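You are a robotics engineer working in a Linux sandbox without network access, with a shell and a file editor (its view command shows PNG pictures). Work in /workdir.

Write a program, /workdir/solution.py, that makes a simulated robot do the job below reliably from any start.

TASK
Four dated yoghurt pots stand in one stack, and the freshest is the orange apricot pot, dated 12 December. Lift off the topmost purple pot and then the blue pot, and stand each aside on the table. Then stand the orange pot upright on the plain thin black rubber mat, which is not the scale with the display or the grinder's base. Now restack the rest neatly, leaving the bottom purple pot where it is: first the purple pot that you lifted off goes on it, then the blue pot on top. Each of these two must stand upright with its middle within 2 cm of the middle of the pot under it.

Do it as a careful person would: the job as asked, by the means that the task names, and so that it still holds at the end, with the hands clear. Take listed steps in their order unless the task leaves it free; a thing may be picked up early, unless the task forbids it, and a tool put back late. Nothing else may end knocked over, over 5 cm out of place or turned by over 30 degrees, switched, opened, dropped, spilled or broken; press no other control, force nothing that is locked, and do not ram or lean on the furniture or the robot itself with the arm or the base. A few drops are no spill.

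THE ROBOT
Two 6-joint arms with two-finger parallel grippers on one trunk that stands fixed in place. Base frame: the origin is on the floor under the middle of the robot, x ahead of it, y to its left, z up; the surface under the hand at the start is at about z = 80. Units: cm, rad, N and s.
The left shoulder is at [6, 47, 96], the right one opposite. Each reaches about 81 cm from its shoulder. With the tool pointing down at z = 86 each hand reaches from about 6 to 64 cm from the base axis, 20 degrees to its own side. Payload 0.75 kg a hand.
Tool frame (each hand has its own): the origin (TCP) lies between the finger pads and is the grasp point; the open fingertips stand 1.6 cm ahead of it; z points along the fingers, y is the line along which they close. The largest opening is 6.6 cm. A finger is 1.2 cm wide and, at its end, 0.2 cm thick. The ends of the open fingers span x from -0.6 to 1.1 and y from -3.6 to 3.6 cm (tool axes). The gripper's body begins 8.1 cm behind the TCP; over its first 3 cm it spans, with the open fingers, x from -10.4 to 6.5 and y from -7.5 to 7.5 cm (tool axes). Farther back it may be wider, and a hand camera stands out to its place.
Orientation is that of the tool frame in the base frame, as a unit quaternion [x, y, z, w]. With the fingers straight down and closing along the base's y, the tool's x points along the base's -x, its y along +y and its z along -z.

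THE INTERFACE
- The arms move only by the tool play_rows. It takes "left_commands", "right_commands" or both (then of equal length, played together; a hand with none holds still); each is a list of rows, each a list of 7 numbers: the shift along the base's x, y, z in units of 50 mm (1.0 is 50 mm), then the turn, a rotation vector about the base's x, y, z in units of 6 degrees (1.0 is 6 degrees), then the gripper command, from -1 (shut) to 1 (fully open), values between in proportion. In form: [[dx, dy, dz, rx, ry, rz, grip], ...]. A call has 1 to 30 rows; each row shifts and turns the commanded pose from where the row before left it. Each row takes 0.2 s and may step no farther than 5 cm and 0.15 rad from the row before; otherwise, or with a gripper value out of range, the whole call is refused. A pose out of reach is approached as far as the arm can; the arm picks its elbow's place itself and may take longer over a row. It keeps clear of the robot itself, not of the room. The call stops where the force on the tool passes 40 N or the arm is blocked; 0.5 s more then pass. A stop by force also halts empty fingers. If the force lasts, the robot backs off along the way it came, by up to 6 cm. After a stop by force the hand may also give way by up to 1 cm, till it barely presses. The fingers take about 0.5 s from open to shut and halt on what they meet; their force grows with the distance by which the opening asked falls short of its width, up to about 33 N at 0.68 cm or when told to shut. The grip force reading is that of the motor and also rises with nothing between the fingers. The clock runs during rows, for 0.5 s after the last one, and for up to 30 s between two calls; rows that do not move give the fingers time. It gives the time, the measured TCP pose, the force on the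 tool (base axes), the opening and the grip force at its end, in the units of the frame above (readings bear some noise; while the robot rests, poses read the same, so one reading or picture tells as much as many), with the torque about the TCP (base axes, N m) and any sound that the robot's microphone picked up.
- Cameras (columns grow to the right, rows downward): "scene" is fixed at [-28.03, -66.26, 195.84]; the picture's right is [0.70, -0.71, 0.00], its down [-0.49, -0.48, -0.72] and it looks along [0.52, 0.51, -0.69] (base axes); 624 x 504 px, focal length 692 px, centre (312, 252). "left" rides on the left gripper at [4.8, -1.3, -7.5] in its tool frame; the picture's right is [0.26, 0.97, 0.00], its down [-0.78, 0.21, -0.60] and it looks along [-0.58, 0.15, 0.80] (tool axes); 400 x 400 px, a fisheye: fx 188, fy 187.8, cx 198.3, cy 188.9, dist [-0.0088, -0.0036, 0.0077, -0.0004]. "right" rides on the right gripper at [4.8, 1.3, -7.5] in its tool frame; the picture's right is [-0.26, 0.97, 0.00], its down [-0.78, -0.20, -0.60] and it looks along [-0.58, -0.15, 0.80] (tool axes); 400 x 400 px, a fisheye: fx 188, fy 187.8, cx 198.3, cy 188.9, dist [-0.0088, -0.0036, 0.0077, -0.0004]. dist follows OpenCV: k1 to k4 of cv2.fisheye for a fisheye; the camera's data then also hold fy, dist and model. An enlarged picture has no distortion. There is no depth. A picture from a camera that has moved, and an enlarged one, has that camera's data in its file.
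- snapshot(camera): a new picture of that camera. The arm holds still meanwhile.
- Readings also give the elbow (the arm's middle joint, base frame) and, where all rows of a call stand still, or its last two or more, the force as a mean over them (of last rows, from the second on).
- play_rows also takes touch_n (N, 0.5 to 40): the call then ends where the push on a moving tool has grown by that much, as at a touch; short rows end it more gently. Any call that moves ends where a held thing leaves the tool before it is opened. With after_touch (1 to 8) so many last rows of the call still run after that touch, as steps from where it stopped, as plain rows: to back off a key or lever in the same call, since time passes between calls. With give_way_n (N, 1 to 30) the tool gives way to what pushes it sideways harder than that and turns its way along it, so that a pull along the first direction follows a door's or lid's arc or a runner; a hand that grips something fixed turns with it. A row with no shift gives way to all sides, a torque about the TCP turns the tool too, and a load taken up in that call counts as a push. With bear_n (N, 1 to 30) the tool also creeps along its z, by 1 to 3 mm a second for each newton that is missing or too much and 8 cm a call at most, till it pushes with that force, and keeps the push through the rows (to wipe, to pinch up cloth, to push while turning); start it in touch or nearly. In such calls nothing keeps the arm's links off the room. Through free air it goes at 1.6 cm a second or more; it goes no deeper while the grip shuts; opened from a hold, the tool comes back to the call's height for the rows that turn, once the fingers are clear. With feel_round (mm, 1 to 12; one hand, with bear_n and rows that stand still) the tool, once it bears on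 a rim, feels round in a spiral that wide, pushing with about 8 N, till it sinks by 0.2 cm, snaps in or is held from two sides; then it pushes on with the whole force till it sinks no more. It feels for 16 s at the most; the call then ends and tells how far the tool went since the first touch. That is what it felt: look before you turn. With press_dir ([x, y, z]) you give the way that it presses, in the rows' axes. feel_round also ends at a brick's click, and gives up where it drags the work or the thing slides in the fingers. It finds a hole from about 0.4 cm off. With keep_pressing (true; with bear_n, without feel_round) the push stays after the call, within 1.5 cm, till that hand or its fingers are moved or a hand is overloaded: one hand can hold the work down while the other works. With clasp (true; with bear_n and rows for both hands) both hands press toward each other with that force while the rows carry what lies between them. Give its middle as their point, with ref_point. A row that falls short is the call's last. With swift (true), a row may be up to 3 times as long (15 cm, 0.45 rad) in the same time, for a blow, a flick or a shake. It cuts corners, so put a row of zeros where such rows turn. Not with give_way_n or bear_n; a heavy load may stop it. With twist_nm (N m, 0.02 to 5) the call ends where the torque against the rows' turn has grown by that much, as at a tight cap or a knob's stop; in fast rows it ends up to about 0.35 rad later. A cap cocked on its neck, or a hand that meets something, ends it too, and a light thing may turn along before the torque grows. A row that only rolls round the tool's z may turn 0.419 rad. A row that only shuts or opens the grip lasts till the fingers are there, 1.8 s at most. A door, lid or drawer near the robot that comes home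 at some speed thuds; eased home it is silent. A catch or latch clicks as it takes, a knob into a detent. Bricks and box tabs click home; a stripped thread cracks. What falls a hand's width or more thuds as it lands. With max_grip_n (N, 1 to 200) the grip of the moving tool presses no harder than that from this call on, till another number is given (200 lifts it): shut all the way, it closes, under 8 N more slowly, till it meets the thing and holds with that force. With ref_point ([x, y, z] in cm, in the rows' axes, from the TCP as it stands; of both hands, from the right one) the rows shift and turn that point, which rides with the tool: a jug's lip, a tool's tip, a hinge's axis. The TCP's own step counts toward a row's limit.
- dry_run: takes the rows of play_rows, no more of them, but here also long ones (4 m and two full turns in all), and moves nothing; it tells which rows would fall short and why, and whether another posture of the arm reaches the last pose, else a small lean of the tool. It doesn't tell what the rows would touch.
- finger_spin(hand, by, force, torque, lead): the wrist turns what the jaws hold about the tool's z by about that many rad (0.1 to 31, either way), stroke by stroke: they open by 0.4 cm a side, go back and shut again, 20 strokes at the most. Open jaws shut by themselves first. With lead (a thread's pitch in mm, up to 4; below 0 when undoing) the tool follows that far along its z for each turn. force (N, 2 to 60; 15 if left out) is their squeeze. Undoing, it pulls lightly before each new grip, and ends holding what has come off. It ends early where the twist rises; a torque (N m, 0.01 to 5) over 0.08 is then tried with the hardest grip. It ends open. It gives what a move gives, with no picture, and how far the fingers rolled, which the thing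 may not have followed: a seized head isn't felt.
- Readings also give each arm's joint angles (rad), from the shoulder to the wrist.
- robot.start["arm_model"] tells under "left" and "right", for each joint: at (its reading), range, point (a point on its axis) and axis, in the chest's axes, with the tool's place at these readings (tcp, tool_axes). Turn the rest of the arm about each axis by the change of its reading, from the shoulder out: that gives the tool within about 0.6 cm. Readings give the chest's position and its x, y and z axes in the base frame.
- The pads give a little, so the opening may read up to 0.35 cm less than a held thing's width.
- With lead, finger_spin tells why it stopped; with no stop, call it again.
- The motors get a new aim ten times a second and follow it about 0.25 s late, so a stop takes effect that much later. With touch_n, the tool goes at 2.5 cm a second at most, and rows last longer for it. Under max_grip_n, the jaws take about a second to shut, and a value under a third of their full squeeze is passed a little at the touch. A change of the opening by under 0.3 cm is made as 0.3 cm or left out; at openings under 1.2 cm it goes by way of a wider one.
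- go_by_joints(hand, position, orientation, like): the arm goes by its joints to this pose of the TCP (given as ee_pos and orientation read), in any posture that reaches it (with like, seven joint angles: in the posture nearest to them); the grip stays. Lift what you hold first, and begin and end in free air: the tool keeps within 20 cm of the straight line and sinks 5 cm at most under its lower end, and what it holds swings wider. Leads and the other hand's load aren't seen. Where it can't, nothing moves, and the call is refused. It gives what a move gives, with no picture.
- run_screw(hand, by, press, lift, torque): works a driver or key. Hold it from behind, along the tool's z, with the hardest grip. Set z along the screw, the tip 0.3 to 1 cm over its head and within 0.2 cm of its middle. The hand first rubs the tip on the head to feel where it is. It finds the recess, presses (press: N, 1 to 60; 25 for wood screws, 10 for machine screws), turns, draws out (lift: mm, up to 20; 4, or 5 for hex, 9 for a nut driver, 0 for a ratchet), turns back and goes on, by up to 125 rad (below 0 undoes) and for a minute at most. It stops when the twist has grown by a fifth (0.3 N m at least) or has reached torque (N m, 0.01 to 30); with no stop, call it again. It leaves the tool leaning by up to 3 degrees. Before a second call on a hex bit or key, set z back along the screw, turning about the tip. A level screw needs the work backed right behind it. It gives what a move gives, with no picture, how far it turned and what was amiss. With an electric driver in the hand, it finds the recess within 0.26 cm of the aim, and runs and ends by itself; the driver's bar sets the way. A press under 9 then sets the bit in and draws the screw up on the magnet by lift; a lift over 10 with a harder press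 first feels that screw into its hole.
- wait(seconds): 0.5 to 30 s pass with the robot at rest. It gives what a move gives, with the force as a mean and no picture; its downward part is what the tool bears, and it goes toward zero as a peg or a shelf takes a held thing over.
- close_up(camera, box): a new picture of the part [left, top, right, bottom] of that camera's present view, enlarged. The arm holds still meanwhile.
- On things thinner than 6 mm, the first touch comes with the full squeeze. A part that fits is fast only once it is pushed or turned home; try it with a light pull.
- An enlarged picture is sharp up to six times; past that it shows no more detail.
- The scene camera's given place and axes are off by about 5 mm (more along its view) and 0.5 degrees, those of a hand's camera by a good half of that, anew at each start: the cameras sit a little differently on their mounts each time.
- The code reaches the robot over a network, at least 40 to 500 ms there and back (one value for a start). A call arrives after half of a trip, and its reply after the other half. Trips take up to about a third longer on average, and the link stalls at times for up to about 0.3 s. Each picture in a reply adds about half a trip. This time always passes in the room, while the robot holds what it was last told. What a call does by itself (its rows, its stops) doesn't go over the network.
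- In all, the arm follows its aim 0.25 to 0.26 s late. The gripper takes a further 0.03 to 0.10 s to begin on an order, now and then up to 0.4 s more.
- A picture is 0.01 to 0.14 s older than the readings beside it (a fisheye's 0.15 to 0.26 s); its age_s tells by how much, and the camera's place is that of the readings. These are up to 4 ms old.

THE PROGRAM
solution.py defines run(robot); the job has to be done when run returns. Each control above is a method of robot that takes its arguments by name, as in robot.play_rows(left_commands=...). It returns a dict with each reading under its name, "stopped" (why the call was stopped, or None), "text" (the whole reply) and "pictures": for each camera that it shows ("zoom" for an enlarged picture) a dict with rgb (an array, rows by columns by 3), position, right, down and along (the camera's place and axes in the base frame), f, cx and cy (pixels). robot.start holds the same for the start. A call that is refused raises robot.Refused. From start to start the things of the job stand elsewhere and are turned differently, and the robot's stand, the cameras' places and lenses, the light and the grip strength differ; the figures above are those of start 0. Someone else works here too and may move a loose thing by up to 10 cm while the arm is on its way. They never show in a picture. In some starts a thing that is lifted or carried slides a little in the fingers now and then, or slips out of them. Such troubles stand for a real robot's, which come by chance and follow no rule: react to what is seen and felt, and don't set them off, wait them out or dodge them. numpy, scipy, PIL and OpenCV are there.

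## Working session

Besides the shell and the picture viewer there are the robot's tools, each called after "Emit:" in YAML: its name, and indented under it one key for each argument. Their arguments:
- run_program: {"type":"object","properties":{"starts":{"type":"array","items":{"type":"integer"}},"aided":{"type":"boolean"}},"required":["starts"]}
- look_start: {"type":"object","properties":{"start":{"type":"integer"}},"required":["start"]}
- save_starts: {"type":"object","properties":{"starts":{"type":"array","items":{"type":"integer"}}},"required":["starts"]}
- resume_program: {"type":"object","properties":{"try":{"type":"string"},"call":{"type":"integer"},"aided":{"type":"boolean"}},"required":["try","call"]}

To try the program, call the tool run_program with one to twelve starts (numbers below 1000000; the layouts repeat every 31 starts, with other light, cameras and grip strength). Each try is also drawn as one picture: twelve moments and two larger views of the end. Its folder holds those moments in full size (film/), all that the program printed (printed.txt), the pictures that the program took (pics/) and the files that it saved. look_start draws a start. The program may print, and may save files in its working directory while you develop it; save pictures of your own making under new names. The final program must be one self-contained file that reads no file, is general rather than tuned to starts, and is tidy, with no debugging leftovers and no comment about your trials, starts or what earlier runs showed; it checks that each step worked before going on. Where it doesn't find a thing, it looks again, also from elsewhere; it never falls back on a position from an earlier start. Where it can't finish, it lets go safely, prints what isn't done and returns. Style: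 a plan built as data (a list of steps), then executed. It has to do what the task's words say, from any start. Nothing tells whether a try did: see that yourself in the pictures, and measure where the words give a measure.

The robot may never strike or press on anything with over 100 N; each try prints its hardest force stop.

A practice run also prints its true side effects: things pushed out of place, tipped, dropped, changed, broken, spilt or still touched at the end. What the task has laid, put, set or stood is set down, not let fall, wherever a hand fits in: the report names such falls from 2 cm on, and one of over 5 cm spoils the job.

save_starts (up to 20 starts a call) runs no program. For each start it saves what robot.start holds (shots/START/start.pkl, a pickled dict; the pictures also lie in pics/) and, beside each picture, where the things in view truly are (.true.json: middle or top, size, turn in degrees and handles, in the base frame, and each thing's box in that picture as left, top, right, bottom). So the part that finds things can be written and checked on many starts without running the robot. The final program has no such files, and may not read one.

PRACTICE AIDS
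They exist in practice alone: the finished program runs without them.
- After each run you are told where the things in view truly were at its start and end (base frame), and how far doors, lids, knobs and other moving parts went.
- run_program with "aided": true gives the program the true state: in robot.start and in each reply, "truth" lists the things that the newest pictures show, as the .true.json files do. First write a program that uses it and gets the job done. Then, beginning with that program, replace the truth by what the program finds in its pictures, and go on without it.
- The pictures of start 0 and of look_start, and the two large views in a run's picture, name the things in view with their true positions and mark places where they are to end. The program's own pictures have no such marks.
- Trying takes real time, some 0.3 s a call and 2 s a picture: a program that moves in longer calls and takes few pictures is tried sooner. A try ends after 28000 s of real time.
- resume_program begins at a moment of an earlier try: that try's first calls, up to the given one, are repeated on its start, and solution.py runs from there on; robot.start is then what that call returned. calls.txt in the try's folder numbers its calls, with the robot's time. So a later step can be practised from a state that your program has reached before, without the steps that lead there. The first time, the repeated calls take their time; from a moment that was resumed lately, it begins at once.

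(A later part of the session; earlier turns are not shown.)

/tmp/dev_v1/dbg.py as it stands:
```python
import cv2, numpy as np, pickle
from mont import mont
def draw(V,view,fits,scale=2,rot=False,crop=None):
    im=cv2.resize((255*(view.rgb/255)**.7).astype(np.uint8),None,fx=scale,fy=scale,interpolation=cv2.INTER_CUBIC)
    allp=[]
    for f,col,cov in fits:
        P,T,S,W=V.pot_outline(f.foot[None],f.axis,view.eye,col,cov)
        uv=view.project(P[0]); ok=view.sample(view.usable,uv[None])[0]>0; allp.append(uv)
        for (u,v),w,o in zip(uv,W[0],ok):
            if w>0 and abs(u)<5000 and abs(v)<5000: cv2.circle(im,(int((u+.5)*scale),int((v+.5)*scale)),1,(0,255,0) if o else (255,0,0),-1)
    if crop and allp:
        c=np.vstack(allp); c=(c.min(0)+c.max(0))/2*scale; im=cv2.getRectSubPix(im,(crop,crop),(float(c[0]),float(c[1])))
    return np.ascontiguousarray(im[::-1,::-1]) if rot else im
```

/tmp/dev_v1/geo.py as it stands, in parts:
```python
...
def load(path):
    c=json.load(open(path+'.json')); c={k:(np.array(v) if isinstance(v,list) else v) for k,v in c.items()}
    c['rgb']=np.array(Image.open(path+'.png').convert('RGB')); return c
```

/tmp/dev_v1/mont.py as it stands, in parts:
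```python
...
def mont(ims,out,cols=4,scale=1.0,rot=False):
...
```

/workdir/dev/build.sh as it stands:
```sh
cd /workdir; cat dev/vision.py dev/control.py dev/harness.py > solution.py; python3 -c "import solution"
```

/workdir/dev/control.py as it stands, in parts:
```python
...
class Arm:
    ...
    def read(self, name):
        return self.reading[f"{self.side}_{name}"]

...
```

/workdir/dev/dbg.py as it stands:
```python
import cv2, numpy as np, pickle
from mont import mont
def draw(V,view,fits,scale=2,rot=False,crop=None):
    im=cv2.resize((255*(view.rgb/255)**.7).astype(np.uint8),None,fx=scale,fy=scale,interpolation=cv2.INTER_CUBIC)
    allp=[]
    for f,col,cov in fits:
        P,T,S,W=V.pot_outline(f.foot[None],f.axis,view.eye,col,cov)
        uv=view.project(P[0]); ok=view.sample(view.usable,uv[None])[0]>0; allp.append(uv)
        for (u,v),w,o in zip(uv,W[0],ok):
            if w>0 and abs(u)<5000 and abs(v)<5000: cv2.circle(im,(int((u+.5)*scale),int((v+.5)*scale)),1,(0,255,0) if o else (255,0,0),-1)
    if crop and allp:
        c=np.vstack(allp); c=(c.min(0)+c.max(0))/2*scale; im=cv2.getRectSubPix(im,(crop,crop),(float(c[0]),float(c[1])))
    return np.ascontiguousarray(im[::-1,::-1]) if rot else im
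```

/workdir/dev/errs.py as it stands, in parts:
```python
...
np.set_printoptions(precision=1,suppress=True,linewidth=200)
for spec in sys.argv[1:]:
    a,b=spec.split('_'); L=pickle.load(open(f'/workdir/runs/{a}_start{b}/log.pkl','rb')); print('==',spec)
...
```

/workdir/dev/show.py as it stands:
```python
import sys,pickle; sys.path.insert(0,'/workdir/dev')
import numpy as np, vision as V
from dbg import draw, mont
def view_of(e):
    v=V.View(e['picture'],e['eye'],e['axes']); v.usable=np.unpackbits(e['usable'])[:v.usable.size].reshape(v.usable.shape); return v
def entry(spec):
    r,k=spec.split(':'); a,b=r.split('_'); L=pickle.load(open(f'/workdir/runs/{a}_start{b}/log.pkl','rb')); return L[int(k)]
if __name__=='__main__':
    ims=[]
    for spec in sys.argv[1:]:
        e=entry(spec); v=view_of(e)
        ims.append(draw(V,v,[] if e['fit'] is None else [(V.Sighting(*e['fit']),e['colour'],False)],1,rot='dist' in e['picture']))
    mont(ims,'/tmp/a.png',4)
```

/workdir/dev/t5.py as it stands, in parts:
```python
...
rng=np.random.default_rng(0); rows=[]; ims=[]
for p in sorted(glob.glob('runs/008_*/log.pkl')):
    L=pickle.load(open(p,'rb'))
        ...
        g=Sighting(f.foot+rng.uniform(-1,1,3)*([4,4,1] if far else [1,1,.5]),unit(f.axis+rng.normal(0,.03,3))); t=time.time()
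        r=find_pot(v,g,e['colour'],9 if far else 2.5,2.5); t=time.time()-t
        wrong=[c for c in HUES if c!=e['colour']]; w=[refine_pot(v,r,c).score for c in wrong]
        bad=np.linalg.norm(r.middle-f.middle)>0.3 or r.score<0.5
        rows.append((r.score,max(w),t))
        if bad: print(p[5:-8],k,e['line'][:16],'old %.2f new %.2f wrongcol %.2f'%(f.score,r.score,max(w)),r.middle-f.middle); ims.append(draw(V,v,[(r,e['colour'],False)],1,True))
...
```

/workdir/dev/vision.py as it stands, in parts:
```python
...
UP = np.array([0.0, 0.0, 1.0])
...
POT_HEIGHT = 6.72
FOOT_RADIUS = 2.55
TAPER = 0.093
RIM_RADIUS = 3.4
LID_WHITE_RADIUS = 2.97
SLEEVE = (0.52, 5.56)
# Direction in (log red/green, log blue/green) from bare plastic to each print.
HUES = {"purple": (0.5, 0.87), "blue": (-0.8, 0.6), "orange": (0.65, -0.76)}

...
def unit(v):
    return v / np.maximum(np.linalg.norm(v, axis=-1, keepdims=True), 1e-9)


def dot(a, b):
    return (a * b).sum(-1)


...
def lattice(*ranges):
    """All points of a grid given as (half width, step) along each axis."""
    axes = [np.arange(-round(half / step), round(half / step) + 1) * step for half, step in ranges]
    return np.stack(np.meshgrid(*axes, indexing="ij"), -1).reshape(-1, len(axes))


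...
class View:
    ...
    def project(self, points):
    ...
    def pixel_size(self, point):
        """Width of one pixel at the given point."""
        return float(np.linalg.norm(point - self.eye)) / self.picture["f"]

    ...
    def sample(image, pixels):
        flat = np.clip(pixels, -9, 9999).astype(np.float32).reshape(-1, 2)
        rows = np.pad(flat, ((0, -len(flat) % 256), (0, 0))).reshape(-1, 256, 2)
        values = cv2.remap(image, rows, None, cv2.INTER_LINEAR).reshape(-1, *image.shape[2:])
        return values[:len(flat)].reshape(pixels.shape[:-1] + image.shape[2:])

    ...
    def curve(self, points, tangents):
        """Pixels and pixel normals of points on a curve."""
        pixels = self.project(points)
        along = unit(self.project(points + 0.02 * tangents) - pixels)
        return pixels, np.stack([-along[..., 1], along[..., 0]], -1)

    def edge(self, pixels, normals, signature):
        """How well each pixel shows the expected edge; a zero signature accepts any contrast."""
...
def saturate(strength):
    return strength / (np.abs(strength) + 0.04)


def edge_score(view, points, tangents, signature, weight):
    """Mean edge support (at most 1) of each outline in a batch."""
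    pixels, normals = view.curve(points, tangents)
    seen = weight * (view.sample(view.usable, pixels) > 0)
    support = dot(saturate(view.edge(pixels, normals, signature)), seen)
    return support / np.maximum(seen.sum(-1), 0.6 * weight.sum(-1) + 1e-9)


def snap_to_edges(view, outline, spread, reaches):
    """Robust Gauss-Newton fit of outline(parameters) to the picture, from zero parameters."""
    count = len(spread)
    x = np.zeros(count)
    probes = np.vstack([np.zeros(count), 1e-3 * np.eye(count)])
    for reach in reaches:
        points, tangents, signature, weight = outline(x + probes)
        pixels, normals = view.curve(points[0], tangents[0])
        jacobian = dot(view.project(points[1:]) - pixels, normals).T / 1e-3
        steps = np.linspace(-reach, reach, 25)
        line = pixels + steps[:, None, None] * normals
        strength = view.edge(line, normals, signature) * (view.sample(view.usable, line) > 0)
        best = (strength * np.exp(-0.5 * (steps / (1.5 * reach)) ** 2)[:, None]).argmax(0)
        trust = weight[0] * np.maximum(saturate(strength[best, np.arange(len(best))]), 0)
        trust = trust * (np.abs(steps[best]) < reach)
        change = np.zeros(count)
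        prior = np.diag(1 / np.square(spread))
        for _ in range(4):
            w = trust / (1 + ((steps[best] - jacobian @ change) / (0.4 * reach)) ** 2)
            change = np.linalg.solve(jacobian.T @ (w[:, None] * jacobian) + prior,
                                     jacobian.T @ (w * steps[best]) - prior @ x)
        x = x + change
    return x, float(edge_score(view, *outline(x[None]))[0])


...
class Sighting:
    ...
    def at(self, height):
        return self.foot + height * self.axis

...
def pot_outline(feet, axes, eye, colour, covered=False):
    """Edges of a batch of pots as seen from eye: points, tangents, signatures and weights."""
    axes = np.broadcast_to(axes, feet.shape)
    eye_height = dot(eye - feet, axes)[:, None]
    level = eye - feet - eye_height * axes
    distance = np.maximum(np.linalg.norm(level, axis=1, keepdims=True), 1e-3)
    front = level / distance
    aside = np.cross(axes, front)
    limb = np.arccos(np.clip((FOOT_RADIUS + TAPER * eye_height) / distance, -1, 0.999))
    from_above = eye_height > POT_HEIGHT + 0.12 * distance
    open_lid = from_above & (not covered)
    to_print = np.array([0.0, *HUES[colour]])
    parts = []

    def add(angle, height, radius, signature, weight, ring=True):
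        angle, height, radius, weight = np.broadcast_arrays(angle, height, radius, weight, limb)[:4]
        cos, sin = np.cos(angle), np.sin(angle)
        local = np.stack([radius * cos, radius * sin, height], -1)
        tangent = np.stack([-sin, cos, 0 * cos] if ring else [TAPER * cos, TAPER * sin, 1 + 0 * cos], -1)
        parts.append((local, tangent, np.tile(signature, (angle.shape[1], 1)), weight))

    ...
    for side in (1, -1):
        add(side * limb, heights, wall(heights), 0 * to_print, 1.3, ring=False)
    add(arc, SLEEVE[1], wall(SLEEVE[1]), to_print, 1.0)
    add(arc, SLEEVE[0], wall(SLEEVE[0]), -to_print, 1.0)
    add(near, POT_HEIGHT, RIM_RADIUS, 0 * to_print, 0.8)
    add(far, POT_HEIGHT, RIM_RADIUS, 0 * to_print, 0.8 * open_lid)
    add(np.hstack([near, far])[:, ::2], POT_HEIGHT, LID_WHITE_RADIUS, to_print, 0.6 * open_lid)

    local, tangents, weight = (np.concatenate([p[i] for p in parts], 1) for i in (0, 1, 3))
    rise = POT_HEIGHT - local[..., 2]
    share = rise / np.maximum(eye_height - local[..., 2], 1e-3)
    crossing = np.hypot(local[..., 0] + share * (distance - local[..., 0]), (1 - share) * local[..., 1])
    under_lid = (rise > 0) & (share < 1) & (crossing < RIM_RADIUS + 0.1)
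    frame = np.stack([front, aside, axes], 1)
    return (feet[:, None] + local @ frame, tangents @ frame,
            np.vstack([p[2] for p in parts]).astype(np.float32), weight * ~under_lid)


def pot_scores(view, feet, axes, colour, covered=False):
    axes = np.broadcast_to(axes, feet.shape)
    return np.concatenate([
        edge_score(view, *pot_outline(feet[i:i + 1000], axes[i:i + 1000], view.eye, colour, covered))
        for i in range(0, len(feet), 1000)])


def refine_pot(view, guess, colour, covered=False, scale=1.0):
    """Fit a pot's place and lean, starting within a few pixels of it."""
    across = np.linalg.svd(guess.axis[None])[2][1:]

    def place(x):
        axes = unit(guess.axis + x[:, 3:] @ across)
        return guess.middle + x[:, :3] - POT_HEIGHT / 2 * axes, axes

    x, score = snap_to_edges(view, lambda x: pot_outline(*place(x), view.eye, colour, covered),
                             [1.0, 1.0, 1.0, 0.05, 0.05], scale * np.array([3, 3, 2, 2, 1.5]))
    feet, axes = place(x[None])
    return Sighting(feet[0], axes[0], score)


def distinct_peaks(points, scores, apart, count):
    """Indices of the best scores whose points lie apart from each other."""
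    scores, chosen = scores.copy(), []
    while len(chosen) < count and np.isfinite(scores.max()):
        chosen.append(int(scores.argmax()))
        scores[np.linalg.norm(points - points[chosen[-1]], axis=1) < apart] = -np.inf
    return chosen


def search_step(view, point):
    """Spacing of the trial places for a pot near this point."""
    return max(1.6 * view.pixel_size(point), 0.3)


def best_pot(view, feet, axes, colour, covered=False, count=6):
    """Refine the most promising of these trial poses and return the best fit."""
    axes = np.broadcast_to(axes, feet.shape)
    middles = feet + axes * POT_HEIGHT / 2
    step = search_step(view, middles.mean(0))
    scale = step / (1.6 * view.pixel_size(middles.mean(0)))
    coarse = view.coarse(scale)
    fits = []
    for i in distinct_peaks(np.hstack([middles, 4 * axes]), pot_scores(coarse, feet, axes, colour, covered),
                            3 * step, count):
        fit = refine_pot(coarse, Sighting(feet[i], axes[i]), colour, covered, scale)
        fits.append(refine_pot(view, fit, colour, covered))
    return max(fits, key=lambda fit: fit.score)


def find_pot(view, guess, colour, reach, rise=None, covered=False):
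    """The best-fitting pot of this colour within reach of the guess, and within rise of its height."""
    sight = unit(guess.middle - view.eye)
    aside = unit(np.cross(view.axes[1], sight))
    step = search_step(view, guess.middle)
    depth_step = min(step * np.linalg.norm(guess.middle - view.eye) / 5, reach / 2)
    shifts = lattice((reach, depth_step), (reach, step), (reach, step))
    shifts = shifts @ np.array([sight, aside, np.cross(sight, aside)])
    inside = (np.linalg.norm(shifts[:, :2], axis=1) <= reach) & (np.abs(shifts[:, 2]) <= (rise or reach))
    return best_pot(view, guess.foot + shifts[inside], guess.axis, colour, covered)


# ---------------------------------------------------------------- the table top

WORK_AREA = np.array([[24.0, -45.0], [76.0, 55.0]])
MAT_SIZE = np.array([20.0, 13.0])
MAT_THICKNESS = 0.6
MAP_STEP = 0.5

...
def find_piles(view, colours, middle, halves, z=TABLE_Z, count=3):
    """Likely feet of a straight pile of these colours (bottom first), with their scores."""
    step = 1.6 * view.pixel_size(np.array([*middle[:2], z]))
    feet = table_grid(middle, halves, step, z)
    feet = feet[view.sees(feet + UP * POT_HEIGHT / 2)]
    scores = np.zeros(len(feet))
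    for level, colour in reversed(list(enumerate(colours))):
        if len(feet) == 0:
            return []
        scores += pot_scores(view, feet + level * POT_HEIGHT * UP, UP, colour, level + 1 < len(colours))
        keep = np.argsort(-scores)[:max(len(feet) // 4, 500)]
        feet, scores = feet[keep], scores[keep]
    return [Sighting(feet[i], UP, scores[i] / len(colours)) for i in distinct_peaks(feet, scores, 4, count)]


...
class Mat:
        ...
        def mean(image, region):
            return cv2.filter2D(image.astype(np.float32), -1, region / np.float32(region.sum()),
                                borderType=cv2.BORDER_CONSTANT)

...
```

View /tmp/a.png

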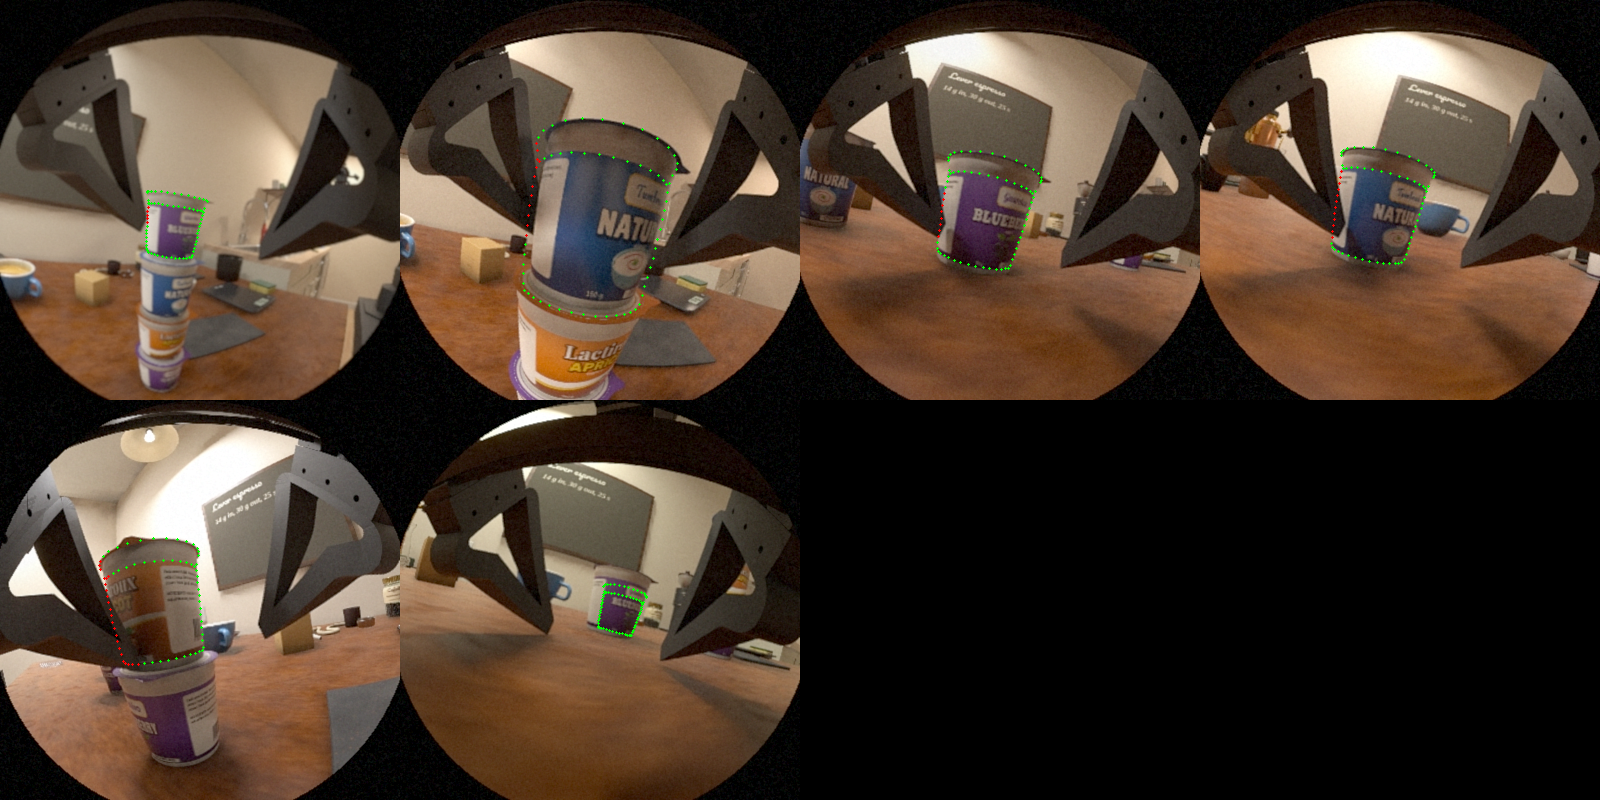

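```bash
cd /workdir && cat > dev/t6.py <<'E'
import sys,glob,time; sys.path.insert(0,'/workdir/dev')
from show import *
from vision import *
np.set_printoptions(precision=2,suppress=True,linewidth=200)
S={c:[] for c in HUES}
for p in sorted(glob.glob('runs/00[678]_*/log.pkl')):
    L=pickle.load(open(p,'rb'))
    for k,e in enumerate(L):
        if e['fit'] is None or e['fit'][2]<0.55: continue
        v=view_of(e); f=Sighting(*e['fit']); fr=unit((v.eye-f.foot)-dot(v.eye-f.foot,f.axis)*f.axis); sd=np.cross(f.axis,fr)
        def ring(h,n=9):
            a=np.linspace(-.9,.9,n)[:,None]; return f.at(h)+(FOOT_RADIUS+TAPER*h)*(np.cos(a)*fr+np.sin(a)*sd)
        if dot(v.eye-f.foot,f.axis)>8: continue
        col=np.median(v.sample(v.tone,v.project(ring(6.0))),0); sl=v.sample(v.tone,v.project(np.vstack([ring(h) for h in (1,2,3,4,5)])))-col
        ft=np.median(v.sample(v.tone,v.project(ring(0.25))),0)-col
        u=np.array(HUES[e['colour']]); pr=sl[:,1:]@u; top=sl[pr>=np.median(pr)].mean(0)
        S[e['colour']].append([*top,*col[1:],*ft,(pr>0.15).mean()])
for c in S: print(c,len(S[c])); print(np.percentile(S[c],[0,10,50,90,100],axis=0))
E
python3 dev/t6.py
```

```text
purple 174
[[-0.98  0.15  0.4   0.09 -0.37 -0.58 -0.16 -0.08  0.49]
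 [-0.8   0.2   0.49  0.13 -0.29 -0.3  -0.13  0.    0.58]
 [-0.58  0.27  0.59  0.22 -0.2   0.07 -0.06  0.05  0.61]
 [-0.25  0.35  0.63  0.35 -0.13  0.69  0.    0.1   0.71]
 [-0.08  0.38  0.67  0.41 -0.07  0.8   0.08  0.13  0.71]]
blue 146
[[-0.81 -0.43  0.29  0.09 -0.33 -0.67 -0.15 -0.36  0.33]
 [-0.71 -0.4   0.37  0.14 -0.27 -0.47 -0.1  -0.06  0.47]
 [-0.38 -0.32  0.46  0.25 -0.22 -0.09 -0.05  0.04  0.62]
 [-0.23 -0.19  0.51  0.32 -0.14  0.69  0.04  0.08  0.78]
 [-0.08 -0.14  0.54  0.35 -0.08  0.84  0.34  0.14  0.87]]
orange 68
[[-0.77  0.34 -0.71  0.15 -0.32 -0.62 -0.15 -0.02  0.53]
 [-0.65  0.36 -0.6   0.2  -0.3  -0.43 -0.12  0.01  0.58]
 [-0.26  0.38 -0.46  0.25 -0.24  0.32 -0.04  0.05  0.64]
 [-0.12  0.41 -0.39  0.3  -0.2   0.65 -0.    0.1   0.7 ]
 [-0.03  0.43 -0.34  0.32 -0.16  0.9   0.03  0.13  0.78]]
```

```bash
cd /workdir && python3 - <<'E'
s=open('dev/vision.py').read()
s=s.replace('HUES = {"purple": (0.5, 0.87), "blue": (-0.8, 0.6), "orange": (0.65, -0.76)}','HUES = {"purple": (0.42, 0.91), "blue": (-0.6, 0.8), "orange": (0.64, -0.77)}')
old=s[s.index("def pot_scores("):s.index("def refine_pot(")]
new='''def print_support(view, feet, axes, colour):
    """How clearly (0 to 1) each pot of a batch wears this colour, next to its own bare plastic."""
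    axes = np.broadcast_to(axes, feet.shape)
    eye_height = dot(view.eye - feet, axes)[:, None]
    level = view.eye - feet - eye_height * axes
    front = unit(level)
    frame = np.stack([front, np.cross(axes, front), axes], 1)
    angles = np.linspace(-0.9, 0.9, 7)

    def hues(height, radius):
        ring = np.column_stack([radius * np.cos(angles), radius * np.sin(angles), np.full(7, height)])
        return view.sample(view.tone, view.project(feet[:, None] + ring @ frame))[..., 1:]

    steep = eye_height - POT_HEIGHT > 0.8 * np.linalg.norm(level, axis=1, keepdims=True)
    bare = np.where(steep, *(np.median(hues(*ring), 1) for ring in ((POT_HEIGHT, -2.3), (5.9, 3.1))))
    sleeve = np.hstack([hues(h, FOOT_RADIUS + TAPER * h) for h in (1.2, 2.8, 4.6)]) - bare[:, None]
    a, b = HUES[colour]
    match = sleeve @ np.array([a, b]) - np.abs(sleeve @ np.array([-b, a]))
    return np.minimum(np.clip(match / 0.2, 0, 1).mean(1) / 0.3, 1)


def outline_scores(view, feet, axes, colour, covered=False):
    axes = np.broadcast_to(axes, feet.shape)
    return np.concatenate([
        edge_score(view, *pot_outline(feet[i:i + 1000], axes[i:i + 1000], view.eye, colour, covered))
        for i in range(0, len(feet), 1000)])


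def pot_scores(view, feet, axes, colour, covered=False):
    """Support for each pot of a batch from both its outline and its colour."""
    axes = np.broadcast_to(axes, feet.shape)
    scores = print_support(view, feet, axes, colour)
    likely = scores > 0.3
    scores[~likely] = 0
    if likely.any():
        scores[likely] *= outline_scores(view, feet[likely], axes[likely], colour, covered)
    return scores


'''
s=s.replace(old,new)
s=s.replace("scores += pot_scores(view, feet + level","scores += outline_scores(view, feet + level")
old=s[s.index("def refine_pot("):s.index("def distinct_peaks")]
new='''def refine_pot(view, guess, colour, covered=False, scale=1.0):
    """Fit a pot's place and lean, starting within a few pixels of it."""
    across = np.linalg.svd(guess.axis[None])[2][1:]

    def place(x):
        axes = unit(guess.axis + x[:, 3:] @ across)
        return guess.middle + x[:, :3] - POT_HEIGHT / 2 * axes, axes

    x, score = snap_to_edges(view, lambda x: pot_outline(*place(x), view.eye, colour, covered),
                             [1.0, 1.0, 1.0, 0.05, 0.05], scale * np.array([4, 3, 2, 2, 1.5]))
    feet, axes = place(x[None])
    return Sighting(feet[0], axes[0], score * print_support(view, feet, axes, colour)[0])


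'''
s=s.replace(old,new)
old=s[s.index("def search_step("):s.index("# ---------------------------------------------------------------- the table top")]
new='''def search_step(view, point):
    """Spacing of the trial places for a pot near this point."""
    return max(1.6 * view.pixel_size(point), 0.2)


def sight_lattice(view, point, reach, step):
    """Shifts within reach of a point, spaced wider along the line of sight, where they show less."""
    sight = unit(point - view.eye)
    aside = unit(np.cross(view.axes[1], sight))
    depth_step = min(step * np.linalg.norm(point - view.eye) / 5, reach / 2)
    return lattice((reach, depth_step), (reach, step), (reach, step)) @ [sight, aside, np.cross(sight, aside)]


def best_pot(view, feet, axes, colour, covered=False):
    """Refine the most promising of these trial poses and return the best fit."""
    axes = np.broadcast_to(axes, feet.shape)
    middles = feet + axes * POT_HEIGHT / 2
    step = search_step(view, middles.mean(0))
    scale = step / (1.6 * view.pixel_size(middles.mean(0)))
    coarse = view.coarse(scale)
    scores = pot_scores(coarse, feet, axes, colour, covered)
    fits = []
    for i in distinct_peaks(np.hstack([middles, 4 * axes]), scores, 2.5 * step, 8):
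        near = feet[i] + sight_lattice(view, middles[i], 2 * step, step / 2)
        sharp = Sighting(near[pot_scores(view, near, axes[i], colour, covered).argmax()], axes[i])
        rough = refine_pot(coarse, Sighting(feet[i], axes[i]), colour, covered, scale)
        fits += [refine_pot(view, start, colour, covered) for start in (sharp, rough)]
    return max(fits, key=lambda fit: fit.score)


def find_pot(view, guess, colour, reach, covered=False):
    """The best-fitting pot of this colour within reach of the guess, at about the same height."""
    shifts = sight_lattice(view, guess.middle, reach, search_step(view, guess.middle))
    inside = (np.linalg.norm(shifts[:, :2], axis=1) <= reach) & (np.abs(shifts[:, 2]) <= 2.6)
    return best_pot(view, guess.foot + shifts[inside], guess.axis, colour, covered)


'''
s=s.replace(old,new)
open('dev/vision.py','w').write(s)
t=open('dev/t5.py').read()
t=t.replace("9 if far else 2.5,2.5)","11 if far else 2.5)").replace("k%4==0","k%2==0").replace("runs/008_*","runs/00[678]_*").replace("w=[refine_pot(v,r,c).score for c in wrong]","w=[refine_pot(v,r,c).score for c in wrong]; w2=find_pot(v,Sighting(r.foot+7*unit(np.cross(UP,r.foot-v.eye))+2.5*UP,r.axis),e['colour'],2.5).score")
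t=t.replace("rows.append((r.score,max(w),t))","rows.append((r.score,max(w),w2,t))")
open('dev/t5.py','w').write(t)
E
python3 dev/t5.py
```

```text
006_start3 36 sight far blue d old 0.49 new 0.53 wrongcol 0.03 [ 0.7 -0.1  0.2]
007_start1 12 sight far orange old 0.51 new 0.59 wrongcol 0.01 [-0.6  2.8  0.3]
007_start1 14 sight 3.5 orange old 0.53 new 0.54 wrongcol 0.06 [0.3 0.5 0.2]
007_start1 22 sight placed ora old 0.44 new 0.64 wrongcol 0.10 [-0.7 -0.8  1.1]
007_start1 30 sight under2 bot old 0.73 new 0.63 wrongcol 0.57 [ 0.3 -0.1 -0.5]
007_start1 38 sight under uppe old 0.64 new 0.63 wrongcol 0.30 [-0.2  0.1  0.2]
007_start10 5 sight placed upp old 0.15 new 0.17 wrongcol 0.02 [-3.5  0.8  0.1]
008_start11 0 sight far upper  old 0.35 new 0.59 wrongcol 0.23 [ 0.6  1.2 -0. ]
008_start13 25 sight 3.5 upper  old 0.36 new 0.59 wrongcol 0.24 [-0.7  1.2 -0.3]
008_start13 36 sight 3.5 blue d old 0.26 new 0.61 wrongcol 0.27 [0.9 1.1 0.1]
008_start15 12 sight placed blu old 0.58 new 0.60 wrongcol 0.05 [ 0.5 -0.1  0.1]
008_start2 13 sight 3.5 orange old 0.19 new 0.64 wrongcol 0.01 [-0.6  1.  -0.1]
008_start4 12 sight far orange old 0.62 new 0.62 wrongcol 0.03 [ 0.7 -2.2 -0.1]
008_start5 7 sight placed upp old 0.31 new 0.59 wrongcol 0.09 [-1.   0.4  1.4]
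170 [[0.17, 0.0, 0.01, 0.27], [0.56, 0.01, 0.04, 0.3], [0.63, 0.15, 0.11, 0.37], [0.7, 0.48, 0.29, 1.19], [0.77, 0.69, 0.43, 1.84]]
```

```bash
cd /workdir && cat > dev/t7.py <<'E'
import sys,glob,time; sys.path.insert(0,'/workdir/dev')
from show import *
from vision import *
np.set_printoptions(precision=2,suppress=True,linewidth=200)
rng=np.random.default_rng(0); ims=[]
for spec in ['007_1:12','008_4:12','007_1:30','006_3:36']:
    e=entry(spec); v=view_of(e); f=Sighting(*e['fit']); far='far' in e['line']
    R=[find_pot(v,Sighting(f.foot+rng.uniform(-1,1,3)*([4,4,1] if far else [1,1,.5]),unit(f.axis+rng.normal(0,.03,3))),e['colour'],11 if far else 2.5) for _ in range(6)]
    print(spec,[(round(float((r.middle-f.middle)@unit(f.middle-v.eye)),1),round(r.score,2)) for r in R])
    r=max(R,key=lambda r:np.linalg.norm(r.middle-f.middle))
    ims+=[draw(V,v,[(x,e['colour'],False)],3 if far else 1.5,True,400) for x in (f,r)]
mont(ims,'/tmp/a.png',4)
E
python3 dev/t7.py
```

```text
007_1:12 [(2.4, np.float64(0.6)), (2.1, np.float64(0.58)), (2.1, np.float64(0.58)), (2.1, np.float64(0.59)), (2.0, np.float64(0.58)), (2.0, np.float64(0.59))]
008_4:12 [(0.1, np.float64(0.63)), (0.1, np.float64(0.63)), (-0.0, np.float64(0.62)), (-0.1, np.float64(0.63)), (-0.0, np.float64(0.63)), (-0.1, np.float64(0.62))]
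007_1:30 [(-0.0, np.float64(0.57)), (-0.0, np.float64(0.57)), (0.2, np.float64(0.65)), (0.0, np.float64(0.58)), (0.2, np.float64(0.71)), (0.6, np.float64(0.66))]
006_3:36 [(0.7, np.float64(0.51)), (0.6, np.float64(0.55)), (0.7, np.float64(0.52)), (0.6, np.float64(0.53)), (0.6, np.float64(0.53)), (0.5, np.float64(0.56))]
```

View /tmp/a.png

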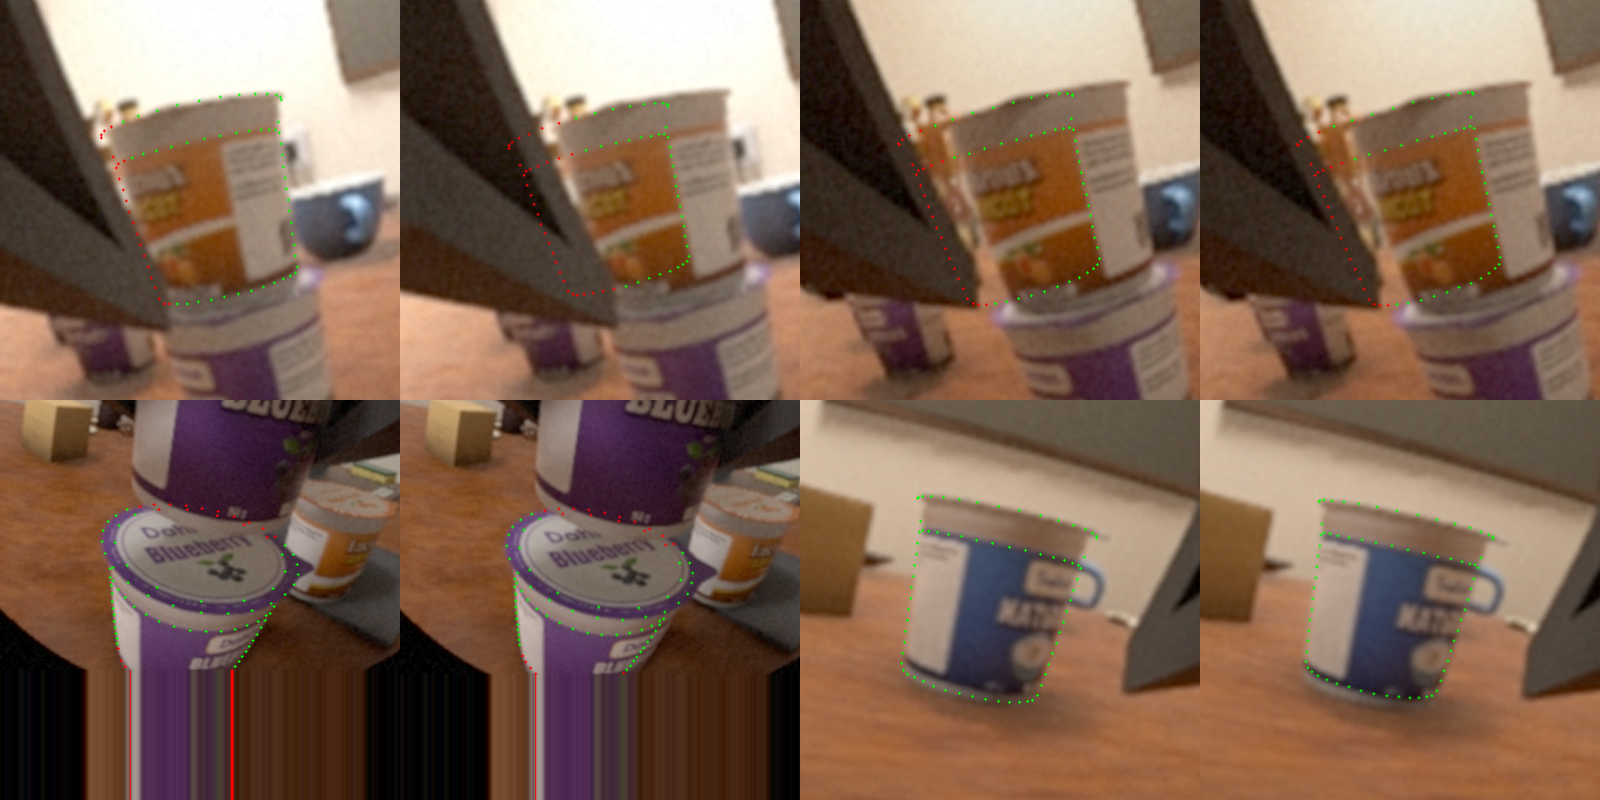

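```bash
cd /workdir && python3 - <<'E'
s=open('dev/vision.py').read()
s=s.replace('''    """Mean edge support (at most 1) of each outline in a batch."""
    pixels, normals = view.curve(points, tangents)
    seen = weight * (view.sample(view.usable, pixels) > 0)
    support = dot(saturate(view.edge(pixels, normals, signature)), seen)
    return support / np.maximum(seen.sum(-1), 0.6 * weight.sum(-1) + 1e-9)
''','''    """Mean edge support (at most 1) of each outline in a batch; a negative weight asks for no edge."""
    pixels, normals = view.curve(points, tangents)
    seen = view.sample(view.usable, pixels) > 0
    support = saturate(view.edge(pixels, normals, signature)) * seen
    wanted = np.maximum(weight, 0)
    total = dot(support, wanted) - dot(np.maximum(support, 0), wanted - weight)
    return total / np.maximum(dot(wanted, seen), 0.7 * wanted.sum(-1) + 1e-9)
''')
s=s.replace("trust = weight[0] * np.maximum(saturate(","trust = np.maximum(weight[0], 0) * np.maximum(saturate(")
old=s[s.index("    def add(angle, height"):s.index("    local, tangents, weight = (np.concatenate")]
new='''    def add(angle, height, radius, signature, weight, runs="round"):
        angle, height, radius, weight = np.broadcast_arrays(angle, height, radius, weight, limb)[:4]
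        cos, sin, zero = np.cos(angle), np.sin(angle), np.zeros_like(angle)
        tangent = {"round": [-sin, cos, zero], "up": [TAPER * cos, TAPER * sin, zero + 1],
                   "across": [zero, zero + 1, zero]}[runs]
        parts.append((np.stack([radius * cos, radius * sin, height], -1), np.stack(tangent, -1),
                      np.tile(signature, (angle.shape[1], 1)), weight))

    def wall(height):
        return FOOT_RADIUS + TAPER * height

    heights = np.append(np.linspace(0.6, 5.5, 11), [5.8, 6.0, 6.2])[None]
    arc = limb * np.linspace(-0.8, 0.8, 14)
    near, far = np.linspace(-1.5, 1.5, 16)[None], np.linspace(1.7, 2 * np.pi - 1.7, 14)[None]
    beyond = np.array([[0.9, 1.3, 1.7]])
    for side in (1, -1):
        add(side * limb, heights, wall(heights), 0 * to_print, np.where(heights > 5.7, 2.0, 1.2), "up")
        add(side * 1.25, POT_HEIGHT, RIM_RADIUS + beyond, 0 * to_print, -1.5, "across")
        for height, sign in zip(SLEEVE, (-1, 1)):
            add(side * 1.15, height, wall(height) + beyond, sign * to_print, -1.0, "across")
    add(arc, SLEEVE[1], wall(SLEEVE[1]), to_print, 1.0)
    add(arc, SLEEVE[0], wall(SLEEVE[0]), -to_print, 1.0)
    add(near, POT_HEIGHT, RIM_RADIUS, 0 * to_print, 0.8)
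    add(far, POT_HEIGHT, RIM_RADIUS, 0 * to_print, 0.8 * open_lid)
    add(np.hstack([near, far])[:, ::2], POT_HEIGHT, LID_WHITE_RADIUS, to_print, 0.6 * open_lid)

'''
s=s.replace(old,new)
old=s[s.index("    fits = []\n    for i in distinct_peaks(np.hstack"):s.index("def find_pot(")]
new='''
    def sharpen(pot):
        near = pot.foot + sight_lattice(view, pot.middle, 2.5 * step, step / 2)
        foot = near[pot_scores(view, near, pot.axis, colour, covered).argmax()]
        return refine_pot(view, Sighting(foot, pot.axis), colour, covered)

    fits = []
    for i in distinct_peaks(np.hstack([middles, 4 * axes]), scores, 2.5 * step, 8):
        trial = Sighting(feet[i], axes[i])
        fits += [sharpen(trial), refine_pot(view, refine_pot(coarse, trial, colour, covered, scale), colour, covered)]
    for _ in range(2):
        fits.append(sharpen(max(fits, key=lambda fit: fit.score)))
    return max(fits, key=lambda fit: fit.score)


'''
s=s.replace("\n"+old,"\n"+new) if False else s.replace(old,new)
open('dev/vision.py','w').write(s)
E
python3 dev/t7.py | sed 's/np.float64//g'; python3 dev/t5.py
```

```text
007_1:12 [(-0.0, (0.5)), (0.1, (0.5)), (0.0, (0.5)), (-0.0, (0.5)), (0.1, (0.5)), (0.1, (0.49))]
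008_4:12 [(-2.2, (0.59)), (-1.4, (0.57)), (-1.4, (0.57)), (-2.2, (0.58)), (-1.4, (0.57)), (-2.2, (0.59))]
007_1:30 [(0.1, (0.56)), (0.9, (0.52)), (-0.0, (0.51)), (0.0, (0.51)), (0.2, (0.6)), (0.6, (0.6))]
006_3:36 [(0.5, (0.54)), (0.5, (0.55)), (0.4, (0.55)), (0.5, (0.55)), (0.6, (0.55)), (0.5, (0.56))]
006_start3 15 sight placed blu old 0.47 new 0.36 wrongcol 0.05 [-0.1  0.  -0.1]
006_start3 36 sight far blue d old 0.49 new 0.55 wrongcol 0.03 [ 0.6 -0.1  0.3]
006_start3 37 sight 6 blue d [ old 0.50 new 0.44 wrongcol 0.07 [ 0.  -0.  -0.3]
007_start0 20 sight placed ora old 0.53 new 0.50 wrongcol 0.06 [-0.1 -0.  -0. ]
007_start1 12 sight far orange old 0.51 new 0.50 wrongcol 0.01 [0.2 0.  0. ]
007_start1 22 sight placed ora old 0.44 new 0.60 wrongcol 0.08 [-0.7 -0.8  1. ]
007_start1 30 sight under2 bot old 0.73 new 0.57 wrongcol 0.48 [ 0.3 -0.1 -0.5]
007_start10 5 sight placed upp old 0.15 new 0.23 wrongcol 0.11 [-12.6   0.6   3. ]
008_start11 0 sight far upper  old 0.35 new 0.57 wrongcol 0.22 [ 0.7  1.2 -0. ]
008_start12 20 sight placed ora old 0.51 new 0.46 wrongcol 0.03 [ 0.1  0.1 -0. ]
008_start13 12 sight placed blu old 0.61 new 0.59 wrongcol 0.01 [ 0.4 -0.1  0.1]
008_start13 25 sight 3.5 upper  old 0.36 new 0.52 wrongcol 0.19 [ 2.1 -0.6 -0.7]
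008_start13 36 sight 3.5 blue d old 0.26 new 0.58 wrongcol 0.24 [0.9 1.1 0.1]
008_start15 12 sight placed blu old 0.58 new 0.57 wrongcol 0.05 [ 0.4 -0.1  0.1]
008_start15 42 sight under2 upp old 0.74 new 0.55 wrongcol 0.57 [ 0.1 -0.  -0.3]
008_start2 13 sight 3.5 orange old 0.19 new 0.61 wrongcol 0.00 [0.  1.5 0.2]
008_start4 12 sight far orange old 0.62 new 0.57 wrongcol 0.02 [ 0.7 -2.2 -0.1]
008_start5 7 sight placed upp old 0.31 new 0.57 wrongcol 0.18 [-0.9  0.4  1.4]
008_start9 6 sight placed upp old 0.53 new 0.50 wrongcol 0.12 [ 0. -0.  0.]
170 [[0.23, 0.0, 0.0, 0.4], [0.54, 0.0, 0.03, 0.44], [0.61, 0.15, 0.09, 0.55], [0.68, 0.44, 0.23, 1.42], [0.74, 0.61, 0.44, 2.35]]
```

```bash
cd /workdir && python3 - <<'E'
s=open('dev/vision.py').read()
s=s.replace("    open_lid = from_above & (not covered)\n","    open_lid = from_above & (not covered)\n    side_on = eye_height < POT_HEIGHT + 0.2 * distance\n")
s=s.replace('0 * to_print, -1.5, "across")','0 * to_print, -1.5 * side_on, "across")').replace('sign * to_print, -1.0, "across")','sign * to_print, -1.0 * side_on, "across")')
open('dev/vision.py','w').write(s)
t=open('dev/t7.py').read()
t=t.replace("['007_1:12','008_4:12','007_1:30','006_3:36']","sys.argv[1:]").replace("r=max(R,key=lambda r:np.linalg.norm(r.middle-f.middle))","r=min(R,key=lambda r:r.score); f=max(R,key=lambda r:r.score)").replace("round(r.score,2)","round(float(r.score),2)").replace("3 if far else 1.5","3 if far or 'placed' in e['line'] else 2")
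open('dev/t7.py','w').write(t)
E
python3 dev/t7.py 008_13:25 008_4:12 006_3:15 007_1:30
```

```text
008_13:25 [(-1.2, 0.52), (-1.2, 0.52), (2.1, 0.51), (-1.2, 0.53), (-1.2, 0.52), (-1.2, 0.52)]
008_4:12 [(-2.2, 0.59), (-1.4, 0.57), (-1.4, 0.57), (-2.2, 0.58), (-1.4, 0.57), (-2.2, 0.59)]
006_3:15 [(-0.0, 0.4), (-0.1, 0.36), (-0.0, 0.39), (-0.1, 0.36), (-0.2, 0.52), (-0.2, 0.53)]
007_1:30 [(0.4, 0.64), (0.6, 0.67), (0.8, 0.56), (0.4, 0.63), (0.5, 0.58), (0.6, 0.67)]
```

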